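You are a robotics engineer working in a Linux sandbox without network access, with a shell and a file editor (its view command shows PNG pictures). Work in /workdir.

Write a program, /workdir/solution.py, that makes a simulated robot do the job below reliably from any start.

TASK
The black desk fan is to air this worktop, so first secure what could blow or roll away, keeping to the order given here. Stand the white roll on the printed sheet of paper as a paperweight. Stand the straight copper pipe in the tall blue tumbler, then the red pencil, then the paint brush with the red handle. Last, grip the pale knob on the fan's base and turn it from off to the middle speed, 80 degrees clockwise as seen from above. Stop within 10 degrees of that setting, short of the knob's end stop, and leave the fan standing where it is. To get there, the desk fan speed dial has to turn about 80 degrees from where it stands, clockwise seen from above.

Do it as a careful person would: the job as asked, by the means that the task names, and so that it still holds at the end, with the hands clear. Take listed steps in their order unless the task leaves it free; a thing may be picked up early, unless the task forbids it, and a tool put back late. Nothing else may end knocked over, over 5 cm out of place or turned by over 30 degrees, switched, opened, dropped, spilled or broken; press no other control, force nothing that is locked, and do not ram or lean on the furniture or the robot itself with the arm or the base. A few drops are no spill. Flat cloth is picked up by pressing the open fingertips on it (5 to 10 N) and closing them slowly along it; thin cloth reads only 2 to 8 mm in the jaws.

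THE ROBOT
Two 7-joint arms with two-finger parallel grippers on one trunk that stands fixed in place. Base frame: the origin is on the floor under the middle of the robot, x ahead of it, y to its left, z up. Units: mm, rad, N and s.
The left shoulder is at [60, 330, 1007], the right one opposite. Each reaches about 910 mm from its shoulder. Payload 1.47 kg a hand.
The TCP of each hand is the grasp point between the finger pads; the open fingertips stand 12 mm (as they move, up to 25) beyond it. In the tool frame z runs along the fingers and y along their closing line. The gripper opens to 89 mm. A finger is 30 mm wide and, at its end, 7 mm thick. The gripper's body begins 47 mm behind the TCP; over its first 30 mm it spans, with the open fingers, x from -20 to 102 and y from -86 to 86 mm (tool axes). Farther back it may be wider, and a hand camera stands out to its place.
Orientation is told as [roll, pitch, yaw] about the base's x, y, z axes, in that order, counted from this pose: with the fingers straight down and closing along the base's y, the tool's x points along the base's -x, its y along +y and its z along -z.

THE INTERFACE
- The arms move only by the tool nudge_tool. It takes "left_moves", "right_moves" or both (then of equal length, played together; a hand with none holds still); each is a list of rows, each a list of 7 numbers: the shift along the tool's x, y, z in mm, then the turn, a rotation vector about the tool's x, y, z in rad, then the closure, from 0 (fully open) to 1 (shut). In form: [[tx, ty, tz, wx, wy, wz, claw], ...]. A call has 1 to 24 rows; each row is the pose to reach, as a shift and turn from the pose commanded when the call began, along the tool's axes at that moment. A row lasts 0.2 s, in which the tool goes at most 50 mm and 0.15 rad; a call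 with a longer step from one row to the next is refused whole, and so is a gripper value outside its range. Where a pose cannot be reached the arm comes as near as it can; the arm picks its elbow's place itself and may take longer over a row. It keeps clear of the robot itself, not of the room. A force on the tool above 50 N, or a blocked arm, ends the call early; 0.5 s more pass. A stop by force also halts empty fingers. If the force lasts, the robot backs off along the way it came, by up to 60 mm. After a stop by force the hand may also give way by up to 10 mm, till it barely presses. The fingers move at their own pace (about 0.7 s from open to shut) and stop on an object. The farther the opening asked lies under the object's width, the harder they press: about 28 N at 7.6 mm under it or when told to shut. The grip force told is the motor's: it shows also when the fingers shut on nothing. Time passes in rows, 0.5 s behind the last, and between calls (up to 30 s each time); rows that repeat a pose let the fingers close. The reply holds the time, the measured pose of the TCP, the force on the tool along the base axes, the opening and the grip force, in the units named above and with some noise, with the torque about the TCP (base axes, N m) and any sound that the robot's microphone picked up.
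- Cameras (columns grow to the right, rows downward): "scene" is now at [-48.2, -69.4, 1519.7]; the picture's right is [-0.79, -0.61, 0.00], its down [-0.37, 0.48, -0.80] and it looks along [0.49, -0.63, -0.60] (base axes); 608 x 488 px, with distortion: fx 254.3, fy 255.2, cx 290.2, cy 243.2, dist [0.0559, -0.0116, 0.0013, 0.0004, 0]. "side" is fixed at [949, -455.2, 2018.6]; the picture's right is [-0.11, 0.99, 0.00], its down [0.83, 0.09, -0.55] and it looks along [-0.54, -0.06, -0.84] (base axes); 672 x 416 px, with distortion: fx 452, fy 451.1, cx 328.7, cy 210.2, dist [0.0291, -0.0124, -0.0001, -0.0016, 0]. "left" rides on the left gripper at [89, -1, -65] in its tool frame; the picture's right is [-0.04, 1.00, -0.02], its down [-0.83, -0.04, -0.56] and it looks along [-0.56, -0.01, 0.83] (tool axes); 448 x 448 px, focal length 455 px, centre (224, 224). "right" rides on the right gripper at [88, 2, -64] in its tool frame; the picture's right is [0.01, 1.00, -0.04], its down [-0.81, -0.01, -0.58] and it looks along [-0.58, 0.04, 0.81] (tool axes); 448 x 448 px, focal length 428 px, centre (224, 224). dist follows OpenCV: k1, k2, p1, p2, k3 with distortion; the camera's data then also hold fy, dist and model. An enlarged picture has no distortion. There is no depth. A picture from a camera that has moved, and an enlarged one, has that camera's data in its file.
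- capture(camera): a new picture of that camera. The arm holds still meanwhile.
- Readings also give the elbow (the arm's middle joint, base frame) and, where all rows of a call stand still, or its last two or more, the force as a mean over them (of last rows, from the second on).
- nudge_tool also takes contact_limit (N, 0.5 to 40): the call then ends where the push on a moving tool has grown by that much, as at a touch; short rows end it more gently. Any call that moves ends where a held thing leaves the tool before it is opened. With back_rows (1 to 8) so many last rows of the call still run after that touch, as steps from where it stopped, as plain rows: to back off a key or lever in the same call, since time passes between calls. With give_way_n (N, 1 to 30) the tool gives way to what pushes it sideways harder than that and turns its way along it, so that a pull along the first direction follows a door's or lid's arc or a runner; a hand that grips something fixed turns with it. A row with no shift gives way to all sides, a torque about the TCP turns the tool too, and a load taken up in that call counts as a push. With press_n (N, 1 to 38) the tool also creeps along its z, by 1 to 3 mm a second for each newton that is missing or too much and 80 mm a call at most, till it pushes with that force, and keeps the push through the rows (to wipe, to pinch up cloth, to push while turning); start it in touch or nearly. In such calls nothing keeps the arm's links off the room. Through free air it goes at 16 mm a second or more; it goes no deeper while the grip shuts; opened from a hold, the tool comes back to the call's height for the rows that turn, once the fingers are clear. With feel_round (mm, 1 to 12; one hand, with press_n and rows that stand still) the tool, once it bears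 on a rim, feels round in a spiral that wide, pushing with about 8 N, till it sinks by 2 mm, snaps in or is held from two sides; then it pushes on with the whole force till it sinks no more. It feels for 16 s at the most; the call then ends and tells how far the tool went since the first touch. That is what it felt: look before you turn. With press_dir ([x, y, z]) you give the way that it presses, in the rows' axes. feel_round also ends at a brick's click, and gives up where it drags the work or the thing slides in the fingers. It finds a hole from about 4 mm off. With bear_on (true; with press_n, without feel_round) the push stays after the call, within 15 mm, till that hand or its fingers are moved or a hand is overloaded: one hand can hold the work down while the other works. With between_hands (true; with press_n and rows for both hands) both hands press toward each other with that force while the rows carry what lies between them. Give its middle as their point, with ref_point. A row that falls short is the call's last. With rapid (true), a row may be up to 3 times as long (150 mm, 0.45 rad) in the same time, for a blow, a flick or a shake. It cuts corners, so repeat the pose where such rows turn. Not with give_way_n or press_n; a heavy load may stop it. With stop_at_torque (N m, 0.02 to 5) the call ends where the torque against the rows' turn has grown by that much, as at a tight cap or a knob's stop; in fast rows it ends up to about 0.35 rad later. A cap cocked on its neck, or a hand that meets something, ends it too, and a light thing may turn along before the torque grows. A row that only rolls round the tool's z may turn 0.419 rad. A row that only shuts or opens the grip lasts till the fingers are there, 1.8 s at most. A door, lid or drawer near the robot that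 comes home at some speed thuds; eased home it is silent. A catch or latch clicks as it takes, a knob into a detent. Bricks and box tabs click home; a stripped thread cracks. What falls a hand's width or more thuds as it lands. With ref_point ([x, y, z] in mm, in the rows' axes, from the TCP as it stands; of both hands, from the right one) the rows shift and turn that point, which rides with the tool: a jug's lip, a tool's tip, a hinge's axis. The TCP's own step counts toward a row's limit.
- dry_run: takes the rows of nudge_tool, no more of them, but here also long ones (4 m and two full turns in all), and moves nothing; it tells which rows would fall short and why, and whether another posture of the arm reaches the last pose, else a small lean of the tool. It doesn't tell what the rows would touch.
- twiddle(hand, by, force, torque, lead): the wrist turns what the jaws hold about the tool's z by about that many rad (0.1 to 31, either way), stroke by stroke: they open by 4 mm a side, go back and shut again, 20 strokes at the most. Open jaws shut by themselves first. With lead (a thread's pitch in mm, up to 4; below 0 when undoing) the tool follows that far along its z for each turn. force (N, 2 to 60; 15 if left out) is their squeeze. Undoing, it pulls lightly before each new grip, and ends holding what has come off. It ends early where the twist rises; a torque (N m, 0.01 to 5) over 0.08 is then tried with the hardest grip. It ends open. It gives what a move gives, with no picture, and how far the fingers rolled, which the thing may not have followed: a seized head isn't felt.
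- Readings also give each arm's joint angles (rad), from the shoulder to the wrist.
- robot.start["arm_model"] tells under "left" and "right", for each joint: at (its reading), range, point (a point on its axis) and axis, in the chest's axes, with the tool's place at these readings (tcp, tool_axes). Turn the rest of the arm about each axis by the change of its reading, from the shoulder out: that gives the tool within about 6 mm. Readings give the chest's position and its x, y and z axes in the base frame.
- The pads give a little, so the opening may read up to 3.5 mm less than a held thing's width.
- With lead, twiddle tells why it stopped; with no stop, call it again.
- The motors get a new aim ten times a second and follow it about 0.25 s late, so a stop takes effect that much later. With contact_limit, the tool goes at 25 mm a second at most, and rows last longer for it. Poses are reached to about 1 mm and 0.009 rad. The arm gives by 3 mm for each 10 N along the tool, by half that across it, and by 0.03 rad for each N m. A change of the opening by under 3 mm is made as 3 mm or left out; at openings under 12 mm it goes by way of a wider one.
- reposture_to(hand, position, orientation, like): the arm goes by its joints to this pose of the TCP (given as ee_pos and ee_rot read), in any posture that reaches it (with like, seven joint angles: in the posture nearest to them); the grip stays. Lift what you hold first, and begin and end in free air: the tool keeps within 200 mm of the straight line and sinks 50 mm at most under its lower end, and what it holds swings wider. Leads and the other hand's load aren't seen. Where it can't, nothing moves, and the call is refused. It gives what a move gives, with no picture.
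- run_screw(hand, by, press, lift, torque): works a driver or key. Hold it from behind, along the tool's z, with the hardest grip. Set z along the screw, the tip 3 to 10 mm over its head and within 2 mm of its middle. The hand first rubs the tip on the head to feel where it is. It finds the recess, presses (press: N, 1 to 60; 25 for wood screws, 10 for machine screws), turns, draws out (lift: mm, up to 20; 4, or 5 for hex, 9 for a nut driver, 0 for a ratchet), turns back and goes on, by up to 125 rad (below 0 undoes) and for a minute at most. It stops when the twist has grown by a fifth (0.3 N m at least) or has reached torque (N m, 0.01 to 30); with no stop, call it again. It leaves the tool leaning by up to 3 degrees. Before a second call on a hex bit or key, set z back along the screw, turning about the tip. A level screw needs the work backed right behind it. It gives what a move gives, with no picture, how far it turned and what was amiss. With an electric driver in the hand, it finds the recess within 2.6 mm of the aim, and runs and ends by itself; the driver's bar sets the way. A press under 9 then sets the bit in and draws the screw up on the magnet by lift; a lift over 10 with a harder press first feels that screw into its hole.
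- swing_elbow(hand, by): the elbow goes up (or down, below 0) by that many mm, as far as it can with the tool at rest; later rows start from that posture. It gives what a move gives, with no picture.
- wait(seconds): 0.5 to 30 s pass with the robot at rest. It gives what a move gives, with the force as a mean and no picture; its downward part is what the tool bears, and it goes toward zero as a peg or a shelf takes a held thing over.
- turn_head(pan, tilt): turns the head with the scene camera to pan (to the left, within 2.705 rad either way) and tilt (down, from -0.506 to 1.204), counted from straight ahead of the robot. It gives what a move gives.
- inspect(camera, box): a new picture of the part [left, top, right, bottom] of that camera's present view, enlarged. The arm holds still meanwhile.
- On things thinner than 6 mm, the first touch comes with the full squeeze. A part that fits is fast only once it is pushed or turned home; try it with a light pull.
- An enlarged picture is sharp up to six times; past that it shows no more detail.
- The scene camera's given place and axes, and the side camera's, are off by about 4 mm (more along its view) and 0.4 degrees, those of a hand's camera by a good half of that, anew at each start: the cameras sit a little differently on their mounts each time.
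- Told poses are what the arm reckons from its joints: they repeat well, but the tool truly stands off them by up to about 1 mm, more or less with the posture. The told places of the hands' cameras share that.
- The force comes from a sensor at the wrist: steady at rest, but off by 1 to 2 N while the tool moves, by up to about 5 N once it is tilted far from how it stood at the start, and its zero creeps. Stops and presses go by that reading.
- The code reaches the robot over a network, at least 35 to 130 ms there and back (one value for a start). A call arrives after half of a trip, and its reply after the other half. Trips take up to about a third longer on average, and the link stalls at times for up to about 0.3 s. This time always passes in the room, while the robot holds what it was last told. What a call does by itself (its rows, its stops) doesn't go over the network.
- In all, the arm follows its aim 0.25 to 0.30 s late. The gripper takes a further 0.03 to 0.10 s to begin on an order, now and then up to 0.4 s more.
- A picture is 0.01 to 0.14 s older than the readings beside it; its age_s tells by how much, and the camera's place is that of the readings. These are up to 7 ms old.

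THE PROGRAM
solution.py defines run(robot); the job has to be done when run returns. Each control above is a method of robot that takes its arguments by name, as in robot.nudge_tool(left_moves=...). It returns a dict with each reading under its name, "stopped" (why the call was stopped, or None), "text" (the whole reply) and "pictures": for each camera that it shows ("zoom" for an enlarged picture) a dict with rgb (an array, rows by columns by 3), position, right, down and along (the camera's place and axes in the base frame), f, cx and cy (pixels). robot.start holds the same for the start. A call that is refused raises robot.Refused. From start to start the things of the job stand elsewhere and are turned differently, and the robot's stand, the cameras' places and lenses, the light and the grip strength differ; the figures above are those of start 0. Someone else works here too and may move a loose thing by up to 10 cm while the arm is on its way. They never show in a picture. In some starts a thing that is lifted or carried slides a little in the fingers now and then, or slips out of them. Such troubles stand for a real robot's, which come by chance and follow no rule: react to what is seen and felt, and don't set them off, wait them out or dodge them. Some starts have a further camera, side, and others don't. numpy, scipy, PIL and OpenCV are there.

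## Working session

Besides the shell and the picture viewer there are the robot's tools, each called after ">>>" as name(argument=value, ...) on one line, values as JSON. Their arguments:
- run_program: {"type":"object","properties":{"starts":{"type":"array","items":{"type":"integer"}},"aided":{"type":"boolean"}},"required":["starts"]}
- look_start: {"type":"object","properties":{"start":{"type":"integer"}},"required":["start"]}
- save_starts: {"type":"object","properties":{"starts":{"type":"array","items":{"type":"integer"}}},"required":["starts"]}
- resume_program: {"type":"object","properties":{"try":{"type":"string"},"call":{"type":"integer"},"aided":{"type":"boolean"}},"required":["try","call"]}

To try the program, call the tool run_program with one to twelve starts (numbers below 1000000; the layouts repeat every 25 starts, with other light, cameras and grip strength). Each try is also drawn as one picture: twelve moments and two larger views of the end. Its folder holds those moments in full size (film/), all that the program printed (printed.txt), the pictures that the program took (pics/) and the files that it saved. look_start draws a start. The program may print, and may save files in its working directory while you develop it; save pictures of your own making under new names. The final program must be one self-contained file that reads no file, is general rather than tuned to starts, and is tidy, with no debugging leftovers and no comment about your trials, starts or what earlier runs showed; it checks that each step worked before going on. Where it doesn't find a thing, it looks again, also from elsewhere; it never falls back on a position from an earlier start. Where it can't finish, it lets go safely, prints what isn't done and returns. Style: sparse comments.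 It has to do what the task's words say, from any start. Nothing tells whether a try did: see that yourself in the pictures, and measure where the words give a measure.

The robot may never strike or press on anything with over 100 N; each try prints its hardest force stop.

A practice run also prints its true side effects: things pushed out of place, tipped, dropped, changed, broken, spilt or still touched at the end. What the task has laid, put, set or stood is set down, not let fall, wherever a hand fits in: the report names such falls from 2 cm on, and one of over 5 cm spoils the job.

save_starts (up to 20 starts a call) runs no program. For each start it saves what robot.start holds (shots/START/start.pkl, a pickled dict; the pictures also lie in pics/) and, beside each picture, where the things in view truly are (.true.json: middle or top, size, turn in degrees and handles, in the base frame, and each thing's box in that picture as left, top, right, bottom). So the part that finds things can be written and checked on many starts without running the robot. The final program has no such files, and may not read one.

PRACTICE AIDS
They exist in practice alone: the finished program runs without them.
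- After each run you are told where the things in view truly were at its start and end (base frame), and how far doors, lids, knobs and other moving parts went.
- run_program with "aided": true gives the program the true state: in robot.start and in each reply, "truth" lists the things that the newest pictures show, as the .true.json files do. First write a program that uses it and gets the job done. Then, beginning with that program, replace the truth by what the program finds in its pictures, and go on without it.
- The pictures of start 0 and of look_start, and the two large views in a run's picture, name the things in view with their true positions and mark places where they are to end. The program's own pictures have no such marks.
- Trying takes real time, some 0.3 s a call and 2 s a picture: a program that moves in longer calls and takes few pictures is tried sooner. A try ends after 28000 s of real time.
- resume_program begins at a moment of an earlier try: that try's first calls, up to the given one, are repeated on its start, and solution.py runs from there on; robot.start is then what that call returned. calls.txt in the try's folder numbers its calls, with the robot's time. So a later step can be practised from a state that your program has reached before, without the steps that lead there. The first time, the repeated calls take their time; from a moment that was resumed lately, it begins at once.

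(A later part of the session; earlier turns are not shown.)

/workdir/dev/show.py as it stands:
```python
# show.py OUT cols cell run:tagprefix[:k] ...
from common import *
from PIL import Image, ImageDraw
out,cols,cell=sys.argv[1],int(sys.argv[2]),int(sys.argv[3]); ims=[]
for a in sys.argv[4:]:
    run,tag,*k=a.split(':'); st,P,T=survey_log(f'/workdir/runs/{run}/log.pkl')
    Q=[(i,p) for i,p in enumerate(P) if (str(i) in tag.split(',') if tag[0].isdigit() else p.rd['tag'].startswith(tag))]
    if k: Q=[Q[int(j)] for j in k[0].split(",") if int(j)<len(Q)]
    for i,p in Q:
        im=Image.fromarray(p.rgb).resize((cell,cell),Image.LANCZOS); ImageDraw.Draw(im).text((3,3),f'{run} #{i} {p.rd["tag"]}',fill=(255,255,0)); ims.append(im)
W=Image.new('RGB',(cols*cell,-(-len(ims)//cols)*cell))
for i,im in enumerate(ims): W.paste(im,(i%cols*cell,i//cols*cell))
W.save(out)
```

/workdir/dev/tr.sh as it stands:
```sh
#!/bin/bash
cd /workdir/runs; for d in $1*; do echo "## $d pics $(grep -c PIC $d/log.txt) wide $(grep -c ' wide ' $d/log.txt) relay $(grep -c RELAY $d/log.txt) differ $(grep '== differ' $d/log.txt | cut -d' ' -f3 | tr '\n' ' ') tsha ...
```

>>> run_program(starts=[400,401,402,403,404,405,406,407,408,409,410,411])

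```text
start 400: the program ran to its end; ended at 373 s after 201 calls; force stops 0; side effects: none; picture: runs/024_start400/film.png
truly, at the start (base frame, mm): masking film roll middle [611.0, -704.0, 925.0], turned 55.0 degrees; delivery note middle [476.0, -1012.0, 877.0], its own corners [[488.0, -888.0, 876.0], [363.0, -959.0, 876.0], [464.0, -1137.0, 877.0], [590.0, -1065.0, 876.0]], 100% lying open; copper pipe offcut middle [508.0, -554.0, 883.0], turned 60.0 degrees; tall tumbler middle [284.0, -940.0, 964.0], turned -14.0 degrees; carpenters pencil middle [385.0, -666.0, 880.0], turned 172.0 degrees; paint brush middle [629.0, -831.0, 884.0], turned -39.0 degrees; desk fan speed dial middle [102.0, -1070.0, 922.0], turned to 0.0 degrees (shut 0.0, open 120.0); drink shaker lid middle [636.0, -515.0, 1058.0], turned 92.0 degrees; drink shaker middle [636.0, -515.0, 953.0], turned 92.0 degrees
truly, at the end (base frame, mm): masking film roll middle [478.0, -1011.0, 925.0], turned -66.0 degrees; delivery note middle [476.0, -1011.0, 877.0], its own corners [[486.0, -886.0, 876.0], [362.0, -959.0, 876.0], [466.0, -1136.0, 877.0], [590.0, -1062.0, 876.0]], 100% lying open; copper pipe offcut middle [270.0, -940.0, 939.0], turned -42.0 degrees; tall tumbler middle [284.0, -940.0, 964.0], turned -14.0 degrees; carpenters pencil middle [281.0, -930.0, 939.0], turned 140.0 degrees; paint brush middle [285.0, -940.0, 986.0], turned 140.0 degrees; desk fan speed dial middle [102.0, -1069.0, 922.0], turned to 80.0 degrees (shut 0.0, open 120.0)
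truly, parts that move: desk fan speed dial turns from 0 (shut) to 120 (open) degrees: 0 at the start, 0 to 80 on the way, 80 at the end; desk fan vanes turns from 0 (shut) to 180 (open) degrees: 0 at the start, 0 to 85363.1 on the way, 85363.1 at the end; shallow glass cupboard door turns from 0 (shut) to 100 (open) degrees: 0 at the start, 0 to 0 on the way, 0 at the end; outer curved door turns from 0 (shut) to 80 (open) degrees: 0 at the start, 0 to 0 on the way, 0 at the end

start 401: the program ran to its end; ended at 736 s after 357 calls; force stops 0; side effects: none; picture: runs/024_start401/film.png
truly, at the start (base frame, mm): masking film roll middle [593.0, 777.0, 983.0], turned 106.0 degrees; delivery note middle [783.0, 496.0, 934.0], its own corners [[652.0, 522.0, 933.0], [715.0, 382.0, 933.0], [914.0, 471.0, 934.0], [851.0, 611.0, 933.0]], 100% lying open; copper pipe offcut middle [311.0, 577.0, 941.0], turned -156.0 degrees; tall tumbler middle [563.0, 253.0, 1027.0], turned -137.0 degrees; carpenters pencil middle [450.0, 435.0, 937.0], turned 83.0 degrees; paint brush middle [609.0, 646.0, 942.0], turned -136.0 degrees; desk fan speed dial middle [811.0, 71.0, 982.0], turned to 0.0 degrees (shut 0.0, open 120.0); drink shaker lid middle [291.0, 736.0, 1142.0], turned -138.0 degrees; drink shaker middle [291.0, 736.0, 1021.0], turned -138.0 degrees
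truly, at the end (base frame, mm): masking film roll middle [783.0, 496.0, 983.0], turned 12.0 degrees; delivery note middle [783.0, 496.0, 933.0], its own corners [[652.0, 521.0, 933.0], [716.0, 381.0, 933.0], [914.0, 471.0, 934.0], [851.0, 611.0, 933.0]], 100% lying open; copper pipe offcut middle [579.0, 264.0, 1000.0], turned 28.0 degrees; tall tumbler middle [564.0, 253.0, 1027.0], turned -136.0 degrees; carpenters pencil middle [575.0, 244.0, 999.0], turned 36.0 degrees; paint brush middle [567.0, 257.0, 1051.0], turned 5.0 degrees; desk fan speed dial middle [811.0, 69.0, 982.0], turned to 81.0 degrees (shut 0.0, open 120.0)
truly, parts that move: desk fan speed dial turns from 0 (shut) to 120 (open) degrees: 0 at the start, 0 to 81 on the way, 81 at the end; shallow glass cupboard door turns from 0 (shut) to 100 (open) degrees: 0 at the start, 0 to 0 on the way, 0 at the end; desk fan vanes turns from 0 (shut) to 180 (open) degrees: 0 at the start, 0 to 72967.4 on the way, 72967.4 at the end

start 402: the program ran to its end; ended at 380 s after 205 calls; force stops 0; side effects: none; picture: runs/024_start402/film.png
truly, at the start (base frame, mm): masking film roll middle [423.0, 774.0, 1000.0], turned -128.0 degrees; delivery note middle [734.0, 540.0, 950.0], its own corners [[600.0, 560.0, 950.0], [670.0, 420.0, 950.0], [869.0, 520.0, 950.0], [798.0, 660.0, 950.0]], 100% lying open; copper pipe offcut middle [477.0, 468.0, 957.0], turned -21.0 degrees; tall tumbler middle [300.0, 536.0, 1045.0], turned -173.0 degrees; carpenters pencil middle [573.0, 563.0, 953.0], turned 38.0 degrees; paint brush middle [534.0, 752.0, 958.0], turned 36.0 degrees; desk fan speed dial middle [769.0, 140.0, 1000.0], turned to 0.0 degrees (shut 0.0, open 120.0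)
truly, at the end (base frame, mm): masking film roll middle [734.0, 538.0, 1001.0], turned 142.0 degrees; delivery note middle [734.0, 540.0, 950.0], its own corners [[600.0, 559.0, 950.0], [670.0, 420.0, 950.0], [869.0, 520.0, 950.0], [798.0, 660.0, 950.0]], 100% lying open; copper pipe offcut middle [290.0, 550.0, 1018.0], turned 139.0 degrees; tall tumbler middle [300.0, 536.0, 1045.0], turned -173.0 degrees; carpenters pencil middle [293.0, 525.0, 1015.0], turned -38.0 degrees; paint brush middle [300.0, 538.0, 1069.0], turned 167.0 degrees; desk fan speed dial middle [769.0, 140.0, 1000.0], turned to 80.3 degrees (shut 0.0, open 120.0)
truly, parts that move: desk fan speed dial turns from 0 (shut) to 120 (open) degrees: 0 at the start, 0 to 80.3 on the way, 80.3 at the end; desk fan vanes turns from 0 (shut) to 180 (open) degrees: 0 at the start, 0 to 92855.6 on the way, 92855.6 at the end; shallow glass cupboard door turns from 0 (shut) to 100 (open) degrees: 0 at the start, 0 to 0 on the way, 0 at the end

start 403: the program ran to its end; ended at 382 s after 205 calls; force stops 0; side effects: none; picture: runs/024_start403/film.png
truly, at the start (base frame, mm): masking film roll middle [827.0, 254.0, 907.0], turned 51.0 degrees; delivery note middle [808.0, -92.0, 860.0], its own corners [[734.0, 6.0, 860.0], [690.0, -129.0, 860.0], [883.0, -191.0, 860.0], [926.0, -55.0, 860.0]], 100% lying open; copper pipe offcut middle [570.0, 186.0, 867.0], turned 5.0 degrees; tall tumbler middle [537.0, 96.0, 946.0], turned -163.0 degrees; carpenters pencil middle [488.0, -63.0, 863.0], turned 150.0 degrees; paint brush middle [780.0, 118.0, 868.0], turned -178.0 degrees; desk fan speed dial middle [567.0, -385.0, 905.0], turned to 0.0 degrees (shut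 0.0, open 120.0); desk fan vanes middle [594.0, -381.0, 1115.0], turned to 0.0 degrees (shut 0.0, open 180.0); drink shaker lid middle [677.0, 337.0, 1048.0], turned 147.0 degrees
truly, at the end (base frame, mm): masking film roll middle [785.0, -86.0, 907.0], turned -10.0 degrees; delivery note middle [808.0, -93.0, 860.0], its own corners [[737.0, 8.0, 860.0], [689.0, -126.0, 860.0], [879.0, -194.0, 860.0], [927.0, -61.0, 860.0]], 100% lying open; copper pipe offcut middle [545.0, 104.0, 921.0], turned -151.0 degrees; tall tumbler middle [537.0, 96.0, 946.0], turned -163.0 degrees; carpenters pencil middle [531.0, 113.0, 924.0], turned 46.0 degrees; paint brush middle [534.0, 91.0, 970.0], turned 59.0 degrees; desk fan speed dial middle [567.0, -385.0, 905.0], turned to 79.5 degrees (shut 0.0, open 120.0)
truly, parts that move: desk fan speed dial turns from 0 (shut) to 120 (open) degrees: 0 at the start, 0 to 79.5 on the way, 79.5 at the end; desk fan vanes turns from 0 (shut) to 180 (open) degrees: 0 at the start, 0 to 67292.3 on the way, 67292.3 at the end; shallow glass cupboard door turns from 0 (shut) to 100 (open) degrees: 0 at the start, 0 to 0 on the way, 0 at the end; outer curved door turns from 0 (shut) to 80 (open) degrees: 0 at the start, 0 to 0 on the way, 0 at the end

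start 404: the program ran to its end; ended at 331 s after 181 calls; force stops 0; side effects: none; picture: runs/024_start404/film.png
truly, at the start (base frame, mm): masking film roll middle [871.0, -252.0, 882.0], turned 5.0 degrees; delivery note middle [875.0, -578.0, 838.0], its own corners [[818.0, -473.0, 838.0], [756.0, -596.0, 838.0], [931.0, -684.0, 838.0], [993.0, -560.0, 838.0]], 100% lying open; copper pipe offcut middle [652.0, -345.0, 844.0], turned -63.0 degrees; tall tumbler middle [674.0, -633.0, 921.0], turned 89.0 degrees; carpenters pencil middle [601.0, -456.0, 841.0], turned -109.0 degrees; paint brush middle [890.0, -358.0, 845.0], turned 171.0 degrees; desk fan speed dial middle [602.0, -852.0, 882.0], turned to 0.0 degrees (shut 0.0, open 120.0)
truly, at the end (base frame, mm): masking film roll middle [874.0, -581.0, 882.0], turned -86.0 degrees; delivery note middle [874.0, -578.0, 838.0], its own corners [[818.0, -473.0, 838.0], [756.0, -596.0, 838.0], [931.0, -684.0, 838.0], [992.0, -561.0, 838.0]], 100% lying open; copper pipe offcut middle [676.0, -624.0, 897.0], turned -94.0 degrees; tall tumbler middle [674.0, -632.0, 921.0], turned 88.0 degrees; carpenters pencil middle [651.0, -638.0, 900.0], turned 86.0 degrees; paint brush middle [670.0, -631.0, 943.0], turned 82.0 degrees; desk fan speed dial middle [602.0, -851.0, 882.0], turned to 79.7 degrees (shut 0.0, open 120.0)
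truly, parts that move: desk fan speed dial turns from 0 (shut) to 120 (open) degrees: 0 at the start, 0 to 79.7 on the way, 79.7 at the end; desk fan vanes turns from 0 (shut) to 180 (open) degrees: 0 at the start, 0 to 85908.7 on the way, 85908.7 at the end; shallow glass cupboard door turns from 0 (shut) to 100 (open) degrees: 0 at the start, 0 to 0 on the way, 0 at the end; outer curved door turns from 0 (shut) to 80 (open) degrees: 15.3 at the start, 15.3 to 15.3 on the way, 15.3 at the end; shallow china cupboard door turns from 0 (shut) to 100 (open) degrees: 18.8 at the start, 18.8 to 18.8 on the way, 18.8 at the end

start 405: the program ran to its end; ended at 346 s after 185 calls; force stops 0; side effects: none; picture: runs/024_start405/film.png
truly, at the start (base frame, mm): masking film roll middle [710.0, 886.0, 922.0], turned 78.0 degrees; delivery note middle [766.0, 554.0, 875.0], its own corners [[686.0, 649.0, 875.0], [650.0, 511.0, 875.0], [845.0, 459.0, 875.0], [882.0, 597.0, 875.0]], 100% lying open; copper pipe offcut middle [535.0, 650.0, 882.0], turned -68.0 degrees; tall tumbler middle [543.0, 513.0, 962.0], turned -176.0 degrees; carpenters pencil middle [442.0, 690.0, 878.0], turned 129.0 degrees; paint brush middle [728.0, 763.0, 883.0], turned -175.0 degrees; desk fan speed dial middle [563.0, 217.0, 921.0], turned to 0.0 degrees (shut 0.0, open 120.0); desk fan vanes middle [585.0, 234.0, 1130.0], turned to 0.0 degrees (shut 0.0, open 180.0); desk fan middle [617.0, 258.0, 1067.0], turned -52.0 degrees
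truly, at the end (base frame, mm): masking film roll middle [765.0, 555.0, 922.0], turned -12.0 degrees; delivery note middle [766.0, 554.0, 875.0], its own corners [[686.0, 649.0, 875.0], [650.0, 511.0, 875.0], [845.0, 459.0, 875.0], [882.0, 597.0, 875.0]], 100% lying open; copper pipe offcut middle [553.0, 500.0, 937.0], turned 135.0 degrees; tall tumbler middle [543.0, 513.0, 962.0], turned -176.0 degrees; carpenters pencil middle [564.0, 525.0, 940.0], turned 22.0 degrees; paint brush middle [545.0, 509.0, 984.0], turned -35.0 degrees; desk fan speed dial middle [562.0, 217.0, 921.0], turned to 79.9 degrees (shut 0.0, open 120.0)
truly, parts that move: desk fan speed dial turns from 0 (shut) to 120 (open) degrees: 0 at the start, 0 to 79.9 on the way, 79.9 at the end; desk fan vanes turns from 0 (shut) to 180 (open) degrees: 0 at the start, 0 to 73023.1 on the way, 73023.1 at the end; outer curved door turns from 0 (shut) to 80 (open) degrees: 0 at the start, 0 to 0 on the way, 0 at the end; shallow glass cupboard door turns from 0 (shut) to 100 (open) degrees: 19.2 at the start, 19.2 to 19.2 on the way, 19.2 at the end

start 406: the program ran to its end; ended at 480 s after 259 calls; force stops 0; side effects: none; picture: runs/024_start406/film.png
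truly, at the start (base frame, mm): masking film roll middle [692.0, -634.0, 970.0], turned -61.0 degrees; delivery note middle [447.0, -887.0, 922.0], its own corners [[481.0, -759.0, 922.0], [338.0, -813.0, 922.0], [413.0, -1015.0, 922.0], [556.0, -962.0, 922.0]], 100% lying open; copper pipe offcut middle [397.0, -577.0, 929.0], turned -53.0 degrees; tall tumbler middle [260.0, -686.0, 1015.0], turned 4.0 degrees; carpenters pencil middle [428.0, -453.0, 926.0], turned 7.0 degrees; paint brush middle [604.0, -694.0, 931.0], turned -43.0 degrees; desk fan speed dial middle [96.0, -872.0, 971.0], turned to 0.0 degrees (shut 0.0, open 120.0); drink shaker lid middle [655.0, -469.0, 1125.0], turned 141.0 degrees
truly, at the end (base frame, mm): masking film roll middle [449.0, -888.0, 971.0], turned 178.0 degrees; delivery note middle [447.0, -888.0, 922.0], its own corners [[478.0, -759.0, 922.0], [337.0, -815.0, 922.0], [416.0, -1016.0, 922.0], [558.0, -960.0, 922.0]], 100% lying open; copper pipe offcut middle [269.0, -701.0, 988.0], turned 124.0 degrees; tall tumbler middle [260.0, -686.0, 1015.0], turned 4.0 degrees; carpenters pencil middle [260.0, -692.0, 985.0], turned -154.0 degrees; paint brush middle [261.0, -689.0, 1038.0], turned -36.0 degrees; desk fan speed dial middle [96.0, -872.0, 971.0], turned to 0.0 degrees (shut 0.0, open 120.0)
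truly, parts that move: desk fan speed dial turns from 0 (shut) to 120 (open) degrees: 0 at the start, 0 to 0 on the way, 0 at the end; desk fan vanes turns from 0 (shut) to 180 (open) degrees: 0 at the start, 0 to 0 on the way, 0 at the end
Stopped because no arm can turn the knob. Not done: turn the knob to the middle speed.

start 407: the program ran to its end; ended at 418 s after 224 calls; force stops 0; side effects: none; picture: runs/024_start407/film.png
truly, at the start (base frame, mm): masking film roll middle [338.0, 817.0, 1025.0], turned -165.0 degrees; delivery note middle [594.0, 597.0, 976.0], its own corners [[456.0, 610.0, 975.0], [535.0, 471.0, 975.0], [732.0, 583.0, 976.0], [653.0, 722.0, 975.0]], 100% lying open; copper pipe offcut middle [103.0, 581.0, 983.0], turned 145.0 degrees; tall tumbler middle [230.0, 441.0, 1072.0], turned -116.0 degrees; carpenters pencil middle [401.0, 395.0, 979.0], turned 46.0 degrees; paint brush middle [402.0, 741.0, 984.0], turned -135.0 degrees; desk fan speed dial middle [668.0, 153.0, 1026.0], turned to 0.0 degrees (shut 0.0, open 120.0); desk fan vanes middle [682.0, 180.0, 1261.0], turned to 0.0 degrees (shut 0.0, open 180.0); desk fan middle [703.0, 220.0, 1190.0], turned -28.0 degrees
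truly, at the end (base frame, mm): masking film roll middle [593.0, 598.0, 1025.0], turned 137.0 degrees; delivery note middle [594.0, 597.0, 976.0], its own corners [[456.0, 611.0, 975.0], [535.0, 472.0, 975.0], [732.0, 583.0, 976.0], [654.0, 722.0, 975.0]], 100% lying open; copper pipe offcut middle [245.0, 431.0, 1045.0], turned -37.0 degrees; tall tumbler middle [230.0, 441.0, 1072.0], turned -116.0 degrees; carpenters pencil middle [238.0, 455.0, 1042.0], turned 144.0 degrees; paint brush middle [231.0, 434.0, 1097.0], turned -17.0 degrees; desk fan speed dial middle [667.0, 153.0, 1026.0], turned to 80.8 degrees (shut 0.0, open 120.0)
truly, parts that move: desk fan speed dial turns from 0 (shut) to 120 (open) degrees: 0 at the start, 0 to 80.8 on the way, 80.8 at the end; desk fan vanes turns from 0 (shut) to 180 (open) degrees: 0 at the start, 0 to 131688 on the way, 131688 at the end; shallow glass cupboard door turns from 0 (shut) to 100 (open) degrees: 0 at the start, 0 to 0 on the way, 0 at the end

start 408: the program ran to its end; ended at 336 s after 184 calls; force stops 0; side effects: blue tumbler tipped; blue tumbler was pushed out of place; picture: runs/024_start408/film.png
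truly, at the start (base frame, mm): masking film roll middle [768.0, 848.0, 944.0], turned -151.0 degrees; delivery note middle [778.0, 519.0, 897.0], its own corners [[697.0, 619.0, 897.0], [657.0, 476.0, 897.0], [859.0, 419.0, 897.0], [899.0, 561.0, 897.0]], 100% lying open; copper pipe offcut middle [674.0, 634.0, 904.0], turned 11.0 degrees; tall tumbler middle [540.0, 832.0, 987.0], turned -95.0 degrees; carpenters pencil middle [477.0, 877.0, 900.0], turned 87.0 degrees; paint brush middle [740.0, 739.0, 905.0], turned -176.0 degrees; desk fan speed dial middle [539.0, 193.0, 944.0], turned to 0.0 degrees (shut 0.0, open 120.0); desk fan vanes middle [565.0, 204.0, 1162.0], turned to 0.0 degrees (shut 0.0, open 180.0); desk fan middle [604.0, 220.0, 1096.0], turned -68.0 degrees
truly, at the end (base frame, mm): masking film roll middle [778.0, 519.0, 944.0], turned 119.0 degrees; delivery note middle [779.0, 519.0, 897.0], its own corners [[698.0, 619.0, 897.0], [657.0, 477.0, 897.0], [859.0, 418.0, 897.0], [900.0, 561.0, 897.0]], 100% lying open; copper pipe offcut middle [493.0, 866.0, 912.0], turned -30.0 degrees; tall tumbler middle [477.0, 877.0, 940.0], turned -113.0 degrees; carpenters pencil middle [479.0, 877.0, 900.0], turned 85.0 degrees; paint brush middle [740.0, 739.0, 905.0], turned -176.0 degrees; desk fan speed dial middle [539.0, 193.0, 944.0], turned to 0.0 degrees (shut 0.0, open 120.0)
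truly, parts that move: desk fan speed dial turns from 0 (shut) to 120 (open) degrees: 0 at the start, 0 to 0 on the way, 0 at the end; desk fan vanes turns from 0 (shut) to 180 (open) degrees: 0 at the start, 0 to 0 on the way, 0 at the end; shallow glass cupboard door turns from 0 (shut) to 100 (open) degrees: 19.7 at the start, 19.7 to 19.7 on the way, 19.7 at the end
Stopped because the tumbler is nowhere to be seen. Not done: stand the pencil in the tumbler, stand the brush in the tumbler, turn the knob to the middle speed.

start 409: the program ran to its end; ended at 402 s after 114 calls; force stops 0; side effects: tape roll lies mostly off the cloth; picture: runs/024_start409/film.png
truly, at the start (base frame, mm): masking film roll middle [677.0, 875.0, 889.0], turned -172.0 degrees; delivery note middle [743.0, 532.0, 845.0], its own corners [[667.0, 624.0, 845.0], [631.0, 492.0, 845.0], [819.0, 440.0, 845.0], [855.0, 573.0, 845.0]], 100% lying open; copper pipe offcut middle [531.0, 691.0, 851.0], turned -166.0 degrees; tall tumbler middle [432.0, 645.0, 928.0], turned -8.0 degrees; carpenters pencil middle [490.0, 776.0, 848.0], turned 166.0 degrees; paint brush middle [698.0, 751.0, 852.0], turned 149.0 degrees; desk fan speed dial middle [527.0, 199.0, 889.0], turned to 0.0 degrees (shut 0.0, open 120.0); desk fan vanes middle [548.0, 215.0, 1091.0], turned to 0.0 degrees (shut 0.0, open 180.0); desk fan middle [579.0, 238.0, 1030.0], turned -52.0 degrees
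truly, at the end (base frame, mm): masking film roll middle [748.0, 889.0, 889.0], turned -170.0 degrees; delivery note middle [743.0, 532.0, 845.0], its own corners [[667.0, 624.0, 845.0], [631.0, 492.0, 845.0], [819.0, 440.0, 845.0], [855.0, 573.0, 845.0]], 100% lying open; copper pipe offcut middle [531.0, 691.0, 851.0], turned -166.0 degrees; tall tumbler middle [432.0, 645.0, 928.0], turned -8.0 degrees; carpenters pencil middle [490.0, 776.0, 848.0], turned 166.0 degrees; paint brush middle [698.0, 751.0, 852.0], turned 149.0 degrees; desk fan speed dial middle [527.0, 199.0, 889.0], turned to 0.0 degrees (shut 0.0, open 120.0)
truly, parts that move: desk fan speed dial turns from 0 (shut) to 120 (open) degrees: 0 at the start, 0 to 0 on the way, 0 at the end; desk fan vanes turns from 0 (shut) to 180 (open) degrees: 0 at the start, 0 to 0 on the way, 0 at the end; shallow glass cupboard door turns from 0 (shut) to 100 (open) degrees: 0 at the start, 0 to 0 on the way, 0 at the end
Stopped because no arm can take the roll to its place. Not done: stand the roll on the sheet, stand the pipe in the tumbler, stand the pencil in the tumbler, stand the brush in the tumbler, turn the knob to the middle speed.

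start 410: the program ran to its end; ended at 624 s after 181 calls; force stops 0; side effects: tape roll tipped; tape roll lies mostly off the cloth; picture: runs/024_start410/film.png
truly, at the start (base frame, mm): masking film roll middle [507.0, 798.0, 992.0], turned -46.0 degrees; delivery note middle [713.0, 507.0, 944.0], its own corners [[582.0, 541.0, 943.0], [637.0, 395.0, 943.0], [844.0, 473.0, 944.0], [789.0, 619.0, 943.0]], 100% lying open; copper pipe offcut middle [285.0, 579.0, 951.0], turned 61.0 degrees; tall tumbler middle [440.0, 396.0, 1038.0], turned 162.0 degrees; carpenters pencil middle [284.0, 446.0, 947.0], turned 141.0 degrees; paint brush middle [546.0, 669.0, 952.0], turned -139.0 degrees; desk fan speed dial middle [701.0, 107.0, 993.0], turned to 0.0 degrees (shut 0.0, open 120.0)
truly, at the end (base frame, mm): masking film roll middle [607.0, 569.0, 980.0], turned -115.0 degrees; delivery note middle [713.0, 506.0, 944.0], its own corners [[582.0, 540.0, 943.0], [637.0, 394.0, 943.0], [844.0, 473.0, 944.0], [789.0, 619.0, 944.0]], 100% lying open; copper pipe offcut middle [285.0, 579.0, 951.0], turned 61.0 degrees; tall tumbler middle [440.0, 396.0, 1038.0], turned 162.0 degrees; carpenters pencil middle [284.0, 446.0, 947.0], turned 141.0 degrees; paint brush middle [546.0, 669.0, 952.0], turned -139.0 degrees; desk fan speed dial middle [701.0, 107.0, 993.0], turned to 0.0 degrees (shut 0.0, open 120.0)
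truly, parts that move: desk fan speed dial turns from 0 (shut) to 120 (open) degrees: 0 at the start, 0 to 0 on the way, 0 at the end; desk fan vanes turns from 0 (shut) to 180 (open) degrees: 0 at the start, 0 to 0 on the way, 0 at the end; shallow glass cupboard door turns from 0 (shut) to 100 (open) degrees: 0 at the start, 0 to 0 on the way, 0 at the end
Stopped because no arm can take the roll to its place. Not done: stand the roll on the sheet, stand the pipe in the tumbler, stand the pencil in the tumbler, stand the brush in the tumbler, turn the knob to the middle speed.

start 411: the program ran to its end; ended at 393 s after 197 calls; force stops 0; side effects: none; picture: runs/024_start411/film.png
truly, at the start (base frame, mm): masking film roll middle [814.0, 394.0, 969.0], turned 17.0 degrees; delivery note middle [807.0, 38.0, 922.0], its own corners [[725.0, 141.0, 921.0], [683.0, -5.0, 921.0], [890.0, -64.0, 922.0], [932.0, 82.0, 921.0]], 100% lying open; copper pipe offcut middle [512.0, 296.0, 929.0], turned 49.0 degrees; tall tumbler middle [489.0, 6.0, 1014.0], turned 34.0 degrees; carpenters pencil middle [484.0, 100.0, 925.0], turned 4.0 degrees; paint brush middle [813.0, 277.0, 930.0], turned -168.0 degrees; desk fan speed dial middle [574.0, -238.0, 970.0], turned to 0.0 degrees (shut 0.0, open 120.0); desk fan vanes middle [600.0, -253.0, 1193.0], turned to 0.0 degrees (shut 0.0, open 180.0)
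truly, at the end (base frame, mm): masking film roll middle [808.0, 37.0, 970.0], turned -70.0 degrees; delivery note middle [796.0, 6.0, 922.0], its own corners [[708.0, 104.0, 921.0], [674.0, -44.0, 921.0], [884.0, -92.0, 922.0], [918.0, 56.0, 921.0]], 100% lying open; copper pipe offcut middle [497.0, -4.0, 987.0], turned 128.0 degrees; tall tumbler middle [489.0, 6.0, 1014.0], turned 34.0 degrees; carpenters pencil middle [491.0, 5.0, 985.0], turned 39.0 degrees; paint brush middle [488.0, 12.0, 1038.0], turned -61.0 degrees; desk fan speed dial middle [575.0, -238.0, 970.0], turned to 81.4 degrees (shut 0.0, open 120.0)
truly, parts that move: desk fan speed dial turns from 0 (shut) to 120 (open) degrees: 0 at the start, 0 to 81.4 on the way, 81.4 at the end; desk fan vanes turns from 0 (shut) to 180 (open) degrees: 0 at the start, 0 to 106849 on the way, 106849 at the end; outer curved door turns from 0 (shut) to 80 (open) degrees: 0 at the start, 0 to 0 on the way, 0 at the end; shallow glass cupboard door turns from 0 (shut) to 100 (open) degrees: 0 at the start, 0 to 0 on the way, 0 at the end
```

```bash
cd /workdir && dev/tr.sh 024 | awk '!s[$0]++' | cut -c1-160
```

```text
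## 024_start400 pics 46 wide 0 relay 1 differ 1.16 0.47 0.66  tshare 0.99 0.99 1.0 
## 024_start401 pics 65 wide 0 relay 0 differ 0.91 0.48 1.11  tshare 1.0 1.0 0.99 
76:TROUBLE Trouble the arm was stopped: stopped (left hand): the held thing left the tool; the commanded pose is now the measured one 
219:TROUBLE Trouble the arm was stopped: stopped (left hand): the held thing left the tool; the commanded pose is now the measured one 
275:TROUBLE Trouble the brush does not go down into the tumbler 
329:TROUBLE Trouble the brush does not go down into the tumbler 
382:TROUBLE Trouble the brush does not go down into the tumbler 
## 024_start402 pics 48 wide 0 relay 0 differ 0.74 0.46 0.7  tshare 1.0 1.0 1.0 
179:TROUBLE Trouble the brush is no longer where it was seen 
## 024_start403 pics 44 wide 0 relay 0 differ 0.97 0.41 1.37  tshare 1.0 1.0 1.0 
## 024_start404 pics 42 wide 0 relay 0 differ 0.81 0.26 0.73  tshare 1.0 1.0 1.0 
## 024_start405 pics 43 wide 0 relay 0 differ 1.03 0.4 0.61  tshare 1.0 1.0 1.0 
## 024_start406 pics 65 wide 0 relay 0 differ 1.07 0.42 0.78  tshare 1.0 1.0 1.0 
237:TROUBLE Trouble no arm can turn the knob 
251:TROUBLE Trouble no arm can turn the knob 
264:TROUBLE Trouble no arm can turn the knob 
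277:TROUBLE Trouble no arm can turn the knob 
289:TROUBLE Trouble no arm can turn the knob 
301:TROUBLE Trouble no arm can turn the knob 
314:TROUBLE Trouble no arm can turn the knob 
327:TROUBLE Trouble no arm can turn the knob 
339:TROUBLE Trouble no arm can turn the knob 
352:TROUBLE Trouble no arm can turn the knob 
## 024_start407 pics 57 wide 7 relay 0 differ 0.72 0.53 0.77  tshare 1.0 0.99 1.0 
64:TROUBLE Trouble the roll is no longer where it was seen 
222:   NOWAY the arm took another posture than planned
## 024_start408 pics 54 wide 22 relay 1 differ 0.94  tshare 1.0 
142:TROUBLE Trouble the pencil is no longer where it was seen 
218:TROUBLE Missing the tumbler is nowhere to be seen 
## 024_start409 pics 44 wide 0 relay 0 differ  tshare 
70:TROUBLE Trouble the roll is no longer where it was seen 
82:TROUBLE Trouble no arm can take the roll to its place 
94:TROUBLE Trouble no arm can take the roll to its place 
106:TROUBLE Trouble no arm can take the roll to its place 
118:TROUBLE Trouble no arm can take the roll to its place 
130:TROUBLE Trouble no arm can take the roll to its place 
142:TROUBLE Trouble no arm can take the roll to its place 
154:TROUBLE Trouble no arm can take the roll to its place 
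166:TROUBLE Trouble no arm can take the roll to its place 
178:TROUBLE Trouble no arm can take the roll to its place 
## 024_start410 pics 62 wide 0 relay 0 differ  tshare 
83:TROUBLE Trouble the arm was stopped: stopped (left hand): the held thing left the tool; the commanded pose is now the measured one 
102:TROUBLE Trouble no arm can take the roll to its place 
120:TROUBLE Trouble no arm can take the roll to its place 
138:TROUBLE Trouble no arm can take the roll to its place 
153:   NOWAY the arm took another posture than planned
159:TROUBLE Trouble no arm can take the roll to its place 
176:TROUBLE Trouble no arm can take the roll to its place 
194:TROUBLE Trouble no arm can take the roll to its place 
212:TROUBLE Trouble no arm can take the roll to its place 
230:TROUBLE Trouble no arm can take the roll to its place 
248:TROUBLE Trouble no arm can take the roll to its place 
## 024_start411 pics 45 wide 0 relay 0 differ 0.97 0.44 0.9  tshare 0.97 0.99 0.97 
```

```bash
cd /workdir && grep -n "find \['tumbler'\]\|find \['pipe'\]\|find \['pencil'\]" runs/024_start408/log.txt | cut -c1-150; sed -n 95,175p runs/024_start408/log.txt | cut -c1-200
```

```text
95:== find ['tumbler'] [540.8 831.  896.8] yaw 0 [ 73.3  73.3 180.8]  cpu0
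98:== find ['pipe'] [675.9 633.5 896.8] yaw -169 [119.3  12.1  14. ]  cpu1
126:== find ['tumbler'] [540.6 831.  896.8] yaw 0 [ 73.2  73.2 180.5]  cpu0
131:== find ['tumbler'] [540.6 831.  896.8] yaw 0 [ 73.2  73.2 180.6]  cpu1
134:== find ['pencil'] [477.2 868.5 896.8] yaw -93 [129.2  13.8   7. ]  cpu1
217:!! find ['tumbler'] Missing the tumbler is nowhere to be seen
== find ['tumbler'] [540.8 831.  896.8] yaw 0 [ 73.3  73.3 180.8]  cpu0
  80 t145.2 repos l take>find>face>swing [ 585.9  672.6 1121.6] F [-0.2 -0.2 -0.2] M [0.02, -0.06, 0.03] g 88.8  
   PIC 21 left pipe find  el75 [0.3]
== find ['pipe'] [675.9 633.5 896.8] yaw -169 [119.3  12.1  14. ]  cpu1
== plan_pick [] left tilt 30 u along 45 skew 0.0 open 38 cost 3.7  cpu2
  82 t148.8 nudge l take>grasp>jaws [ 586.   672.4 1121.4] F [-0.2 -0.2 -0.3] M [0.0, -0.06, 0.02] g 38.1  
  83 t150.7 repos l take>grasp>swing [ 589.7  617.1 1030.3] F [-0.2 -0.1 -0.4] M [0.01, -0.04, 0.0] g 38.1  
   PIC 22 left  check_place
== share pipe 1.0
  85 t152.8 nudge l take>grasp>move [626.7 623.6 967.1] F [-0.2  0.2  0.1] M [-0.02, -0.02, -0.02] g 38.1  
   PIC 23 left  check_place
== share pipe 1.0
  87 t155.2 nudge l take>grasp>lower>feel [626.6 623.8 929.7] F [-0.1  0.1  0.2] M [-0.02, -0.01, -0.01] g 38.1  
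  88 t157.4 nudge l take>grasp>lower>feel [626.6 624.1 925.4] F [0.3 0.1 0.7] M [-0.03, -0.02, 0.0] g 38.1 STOP stopped in row 8 (left hand): the force on the tool changed by as much as was asked; the
  89 t158.3 nudge l take>grasp>move [626.4 623.7 926.6] F [ 0.3 -0.3 -0.2] M [0.03, 0.02, 0.02] g 38.1  
  90 t159.9 nudge l take>grasp>jaws [626.2 624.  926.6] F [ 0.4  0.4 -0.1] M [-0.03, 0.03, -0.02] g 11.9  
  91 t161.1 nudge l take>grasp>leaving_by [626.2 623.6 966.5] F [-0.1  0.3 -0.6] M [-0.03, -0.02, -0.02] g 11.9  
== grasp []  cpu0
  92 t164.2 repos l insert>swing [ 573.3  775.6 1199.7] F [-0.1  0.5 -0.4] M [-0.05, 0.0, -0.04] g 11.9  
  93 t165.4 repos l insert>swing [ 481.   845.5 1214.9] F [ 0.1  0.3 -0.3] M [-0.04, 0.03, 0.01] g 11.9  
  94 t166.7 repos l insert>swing [ 537.5  826.8 1220. ] F [0.1 0.6 0.2] M [-0.12, 0.05, -0.01] g 11.9  
  95 t172.1 nudge l insert>feel [ 540.6  829.6 1109.9] F [0.4 0.2 0.2] M [-0.08, 0.07, 0.03] g 11.9  
  96 t174.1 nudge l insert>feel [ 540.3  830.3 1077. ] F [0.3 0.3 0. ] M [-0.08, 0.06, 0.01] g 11.9  
   PIC 24 left  check_place
== share tumbler 1.0
  98 t175.7 nudge l insert>jaws [ 540.3  830.3 1077.1] F [0.3 0.3 0.3] M [-0.08, 0.05, 0.02] g 18.1  
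  99 t178.9 nudge l insert>leaving_by [ 538.2  826.5 1219.1] F [ 0.3  0.5 -0.1] M [-0.06, 0.03, 0.0] g 18.1  
== insert [] None cpu1
  100 t180.8 nudge l look_inside>find>face>jaws [ 538.1  826.4 1219.3] F [0.2 0.5 0.2] M [-0.07, 0.03, 0.0] g 88.3  
  101 t184.4 repos l look_inside>find>face>swing [ 499.5  805.8 1212.4] F [0.1 0.4 0.1] M [-0.06, 0.01, -0.02] g 88.3  
   PIC 25 left tumbler find  el88 [0.1]
== find ['tumbler'] [540.6 831.  896.8] yaw 0 [ 73.2  73.2 180.5]  cpu0
== differ 0.94
== free_hands []  cpu0
  103 t185.8 repos l look_inside>find>face>swing [ 499.5  805.9 1212.3] F [0.2 0.3 0.1] M [-0.04, 0.02, 0.0] g 88.3  
   PIC 26 left tumbler find  el88 [0.1]
== find ['tumbler'] [540.6 831.  896.8] yaw 0 [ 73.2  73.2 180.6]  cpu1
  105 t188.9 repos l take>find>face>swing [ 381.4  874.6 1118. ] F [ 0.1 -0.1  0. ] M [0.01, 0.01, 0.01] g 88.3  
   PIC 27 left pencil find  el75 [0.2, 5.8]
== find ['pencil'] [477.2 868.5 896.8] yaw -93 [129.2  13.8   7. ]  cpu1
== plan_pick [] left tilt 60 u along 49 skew 0.0 open 27 cost 8.2 RELAY cpu6
  107 t197.4 nudge l take>grasp>jaws [ 381.8  874.3 1118.3] F [0.  0.  0.1] M [0.0, 0.0, 0.01] g 26.5  
  108 t201.0 repos l take>grasp>swing [ 332.   904.3 1025.9] F [0.4 0.5 0.6] M [-0.12, 0.05, 0.06] g 26.5  
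  109 t202.1 repos l take>grasp>swing [471.9 743.  999.8] F [ 0.5  0.1 -0.1] M [-0.03, 0.03, 0.04] g 26.5  
   PIC 28 left  check_place
== share pencil 0.53
!! grasp [] Trouble the pencil is no longer where it was seen
TROUBLE Trouble the pencil is no longer where it was seen 
== free_hands []  cpu0
  111 t204.2 nudge l look_inside>find>face>jaws [471.  743.1 999.8] F [0.6 0.5 0.3] M [-0.09, 0.06, 0.07] g 88.3  
  112 t206.9 repos l look_inside>find>face>swing [ 568.9  760.8 1266.6] F [0.6 0.1 0.6] M [-0.07, 0.05, 0.06] g 88.3  
  113 t209.8 repos l look_inside>find>face>swing [ 493.   821.4 1211.4] F [0.1 0.4 0. ] M [-0.06, 0.01, -0.02] g 88.3  
   PIC 29 left tumbler find  el88 [5.4, 6.7]
  115 t212.1 repos l look_inside>find>face>swing [ 359.5  837.5 1128.4] F [ 0.1 -0.2 -0.2] M [0.02, -0.03, 0.02] g 88.3  
   PIC 30 left tumbler find  el48 [7.3]
  117 t214.7 repos l look_inside>find>face>swing>swing [ 490.   827.  1186.6] F [0.3 0.3 0. ] M [-0.01, 0.01, 0.0] g 88.3  
  118 t217.1 repos l look_inside>find>face>swing>swing [ 422.2  624.7 1237.4] F [0.3 0.7 0.3] M [-0.08, 0.05, 0.0] g 88.3  
   PIC 31 left tumbler find wide el60 [7.1, 9.8]
  120 t219.8 repos l look_inside>find>face>park>swing>swing [ 438.5  437.5 1739.6] F [ 0.  -1.1 -0.2] M [-0.05, 0.0, 0.1] g 88.3  
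  121 t221.9 repos l look_inside>find>face>park>swing>swing [ 255.1  330.1 1756.7] F [ 0.  -0.4 -0.4] M [0.02, -0.05, 0.05] g 88.3  
  122 t223.2 repos r look_inside>find>face>swing>swing [ 522.5    5.9 1567.8] F [-0.6  1.3 -0.1] M [-0.05, -0.03, -0.19] g 88.8  
  123 t224.4 repos r look_inside>find>face>swing>swing [ 379.4  358.1 1235.3] F [-0.1  0.6  0.1] M [-0.06, 0.0, 0.0] g 88.8  
   PIC 32 right tumbler find wide el60 [10.3]
  125 t226.2 repos r look_inside>find>face>park>swing>swing [ 521.5    6.7 1564.8] F [ 0.5  0.9 -0.9] M [0.02, -0.07, -0.1] g 88.8  
  126 t227.5 repos r look_inside>find>face>park>swing>swing [ 257.5 -329.7 1755.8] F [ 1.4  2.1 -0.6] M [0.03, -0.09, -0.3] g 88.8  
  127 t229.1 repos l look_inside>find>face>swing [ 673.5  622.8 1286.9] F [ 0.2 -0.2 -0.7] M [0.06, -0.02, 0.03] g 88.3  
   PIC 33 left tumbler find wide el75 []
  129 t231.9 repos l look_inside>find>face>swing [ 553.8  384.2 1288.4] F [0.2 0.4 0.3] M [-0.06, 0.05, -0.01] g 88.3  
   PIC 34 left tumbler find wide el75 []
   REFUSED look_inside>find>face>swing reposture_to was refused: it found no way there; nothing moved
  131 t234.7 repos l look_inside>find>face>swing>swing [ 691.2  399.9 1303.8] F [0.1 0.2 0.3] M [-0.03, 0.05, -0.02] g 88.3  
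  132 t236.3 repos l look_inside>find>face>swing>swing [ 792.3  478.2 1288.9] F [0.4 0.4 0. ] M [-0.03, 0.02, -0.04] g 88.3  
   PIC 35 left tumbler find wide el75 []
  134 t239.6 repos l look_inside>find>face>swing [ 589.6  256.6 1435.5] F [-0.4 -0.2  0.4] M [0.05, -0.02, 0.02] g 88.3  
  135 t241.2 repos l look_inside>find>face>swing [ 455.3  223.5 1308.5] F [-0.3  0.   0.3] M [0.02, -0.05, -0.01] g 88.3  
   PIC 36 left tumbler find wide el75 [5.7, 6.8, 7.0]
  137 t244.3 repos l look_inside>find>face>park>swing [ 257.1  330.8 1754.4] F [-0.5 -0.1 -0.1] M [0.02, -0.01, 0.01] g 88.3  
  138 t246.5 repos r look_inside>find>face>swing [ 662.2   30.3 1235.3] F [-0.2  0.9 -0.3] M [-0.03, -0.05, -0.09] g 88.8  
   PIC 37 right tumbler find wide el60 [5.7, 7.1]
  140 t248.7 repos r look_inside>find>face>swing [ 464.4  -33.6 1285.1] F [ 0.1  1.  -0.2] M [-0.08, -0.01, -0.07] g 88.8  
   PIC 38 right tumbler find wide el75 [5.2, 6.8, 8.8]
```

```bash
cd /workdir/dev && python3 show.py ../pics/a.png 4 400 024_start408:26,27,28,29 && cat reb.py t22.py cache.py; grep -n "^10[6-9]\|^11[0-3]" ../runs/024_start408/calls.txt | cut -c1-300; ls ../runs/024_start408/ ../runs/024_start408/film
```

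```text
# rebuild(run) -> Body on a Fake robot with the run's world
from fake import *
def rebuild(run,k=-1):
    D=pickle.load(open(f'/workdir/runs/{run}/log.pkl','rb')); st,P,T=survey_log(f'/workdir/runs/{run}/log.pkl'); c=f'/tmp/w_{run}.pkl'
    if os.path.exists(c): w=pickle.load(open(c,'rb'))
    else:
        n=sum('survey' in p.rd['tag'] for p in P)
        w=World([Chain(st,k).shoulder for k in SIDES]); chart(w,[P[k:k+3] for k in range(0,n,3)]); pickle.dump(w,open(c,'wb'))
    r=Fake(st); r.q={k:PARKED.copy() for k in SIDES}; body=Body(r); body.world.__dict__.update(w.__dict__); body.readings.update(r.state())
    body.first=dict(w.things); w=body.world; lv,th=D[2][k][1]
    for t in body.first.values(): t.pose=shifted(t.pose,(lv-w.level)*UP)
    w.level=lv; grey={}
    for p in P: p.grey=grey.get(p.side,np.full(3,85,np.float32)); p.balance(w); grey[p.side]=p.grey; p.tag=p.rd['tag']
    w.things={n:Thing(n,*v) for n,v in th.items()}; body.D=D
    return body,P
from reb import *
np.set_printoptions(precision=2,suppress=True,linewidth=200)
import glob
for f in sorted(glob.glob(f'../runs/{sys.argv[1]}*/log.pkl')):
    D=pickle.load(open(f,'rb')); ch={s:Chain(D[0],s) for s in SIDES}; L=open(f[:-3]+'txt').read().split('\n')
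    for p,c in zip(D[3],D[3][1:]):
        if c[4] is not None:
            s=min(SIDES,key=lambda s:norm(np.array(c[2][s][0])-c[4])); b=ch[s].balls(np.array([c[2][s][0],c[4]]),np.zeros((1,4)))[0]
            d=norm(b[0]-b[1])
            if d.max()>20 and d[-1]<5:
                prev=[x for x in D[3][:c[0]-1] if x[2][s][0] is not None][-1]
                print(f[8:20],c[0],round(d.max()),d.argmin(),[l[:50] for l in L if l.startswith(f'  {c[0]} t')]); print('   from',np.array(prev[2][s][0]),'\n   like',np.array(c[4]),'\n   got ',np.array(c[2][s][0]))
# world of a logged run (cached), with per-picture truth
from common import *
from sol import *
def logged(run):
    st,P,T=survey_log(f'/workdir/runs/{run}/log.pkl'); c=f'/tmp/w_{run}.pkl'
    if os.path.exists(c): w=pickle.load(open(c,'rb'))
    else:
        w=World([Chain(st,k).shoulder for k in SIDES]); chart(w,[P[k:k+3] for k in range(0,12,3)]); pickle.dump(w,open(c,'wb'))
    TT={t['name']:t for t in st.get('truth',[])}; grey={}
    for i,p in enumerate(P):
        TT.update({t['name']:t for t in p.rd.get('truth',[])}); p.T=dict(TT)
        if i>=11: w.level,p.th=true_things(TT)[0] if i==11 else w.level,true_things(TT)[1]
        p.grey=grey.get(p.side,np.full(3,85,np.float32)); p.balance(w); grey[p.side]=p.grey; p.tag=p.rd['tag']
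    return w,P
RUNS=sorted(os.path.basename(r) for r in glob.glob('/workdir/runs/010_*'))
106:106 189.0 s capture
107:107 197.4 s nudge_tool
108:108 201.0 s reposture_to
109:109 202.1 s reposture_to
110:110 202.2 s capture
111:111 204.2 s nudge_tool
112:112 206.9 s reposture_to
113:113 209.8 s reposture_to
../runs/024_start408/:
calls.txt
film
film.png
log.pkl
log.txt
pics
printed.txt
solution.py

../runs/024_start408/film:
00_0s.png
01_18s.png
02_36s.png
03_72s.png
04_98s.png
05_116s.png
06_141s.png
07_167s.png
08_197s.png
09_249s.png
10_298s.png
11_336s.png
```

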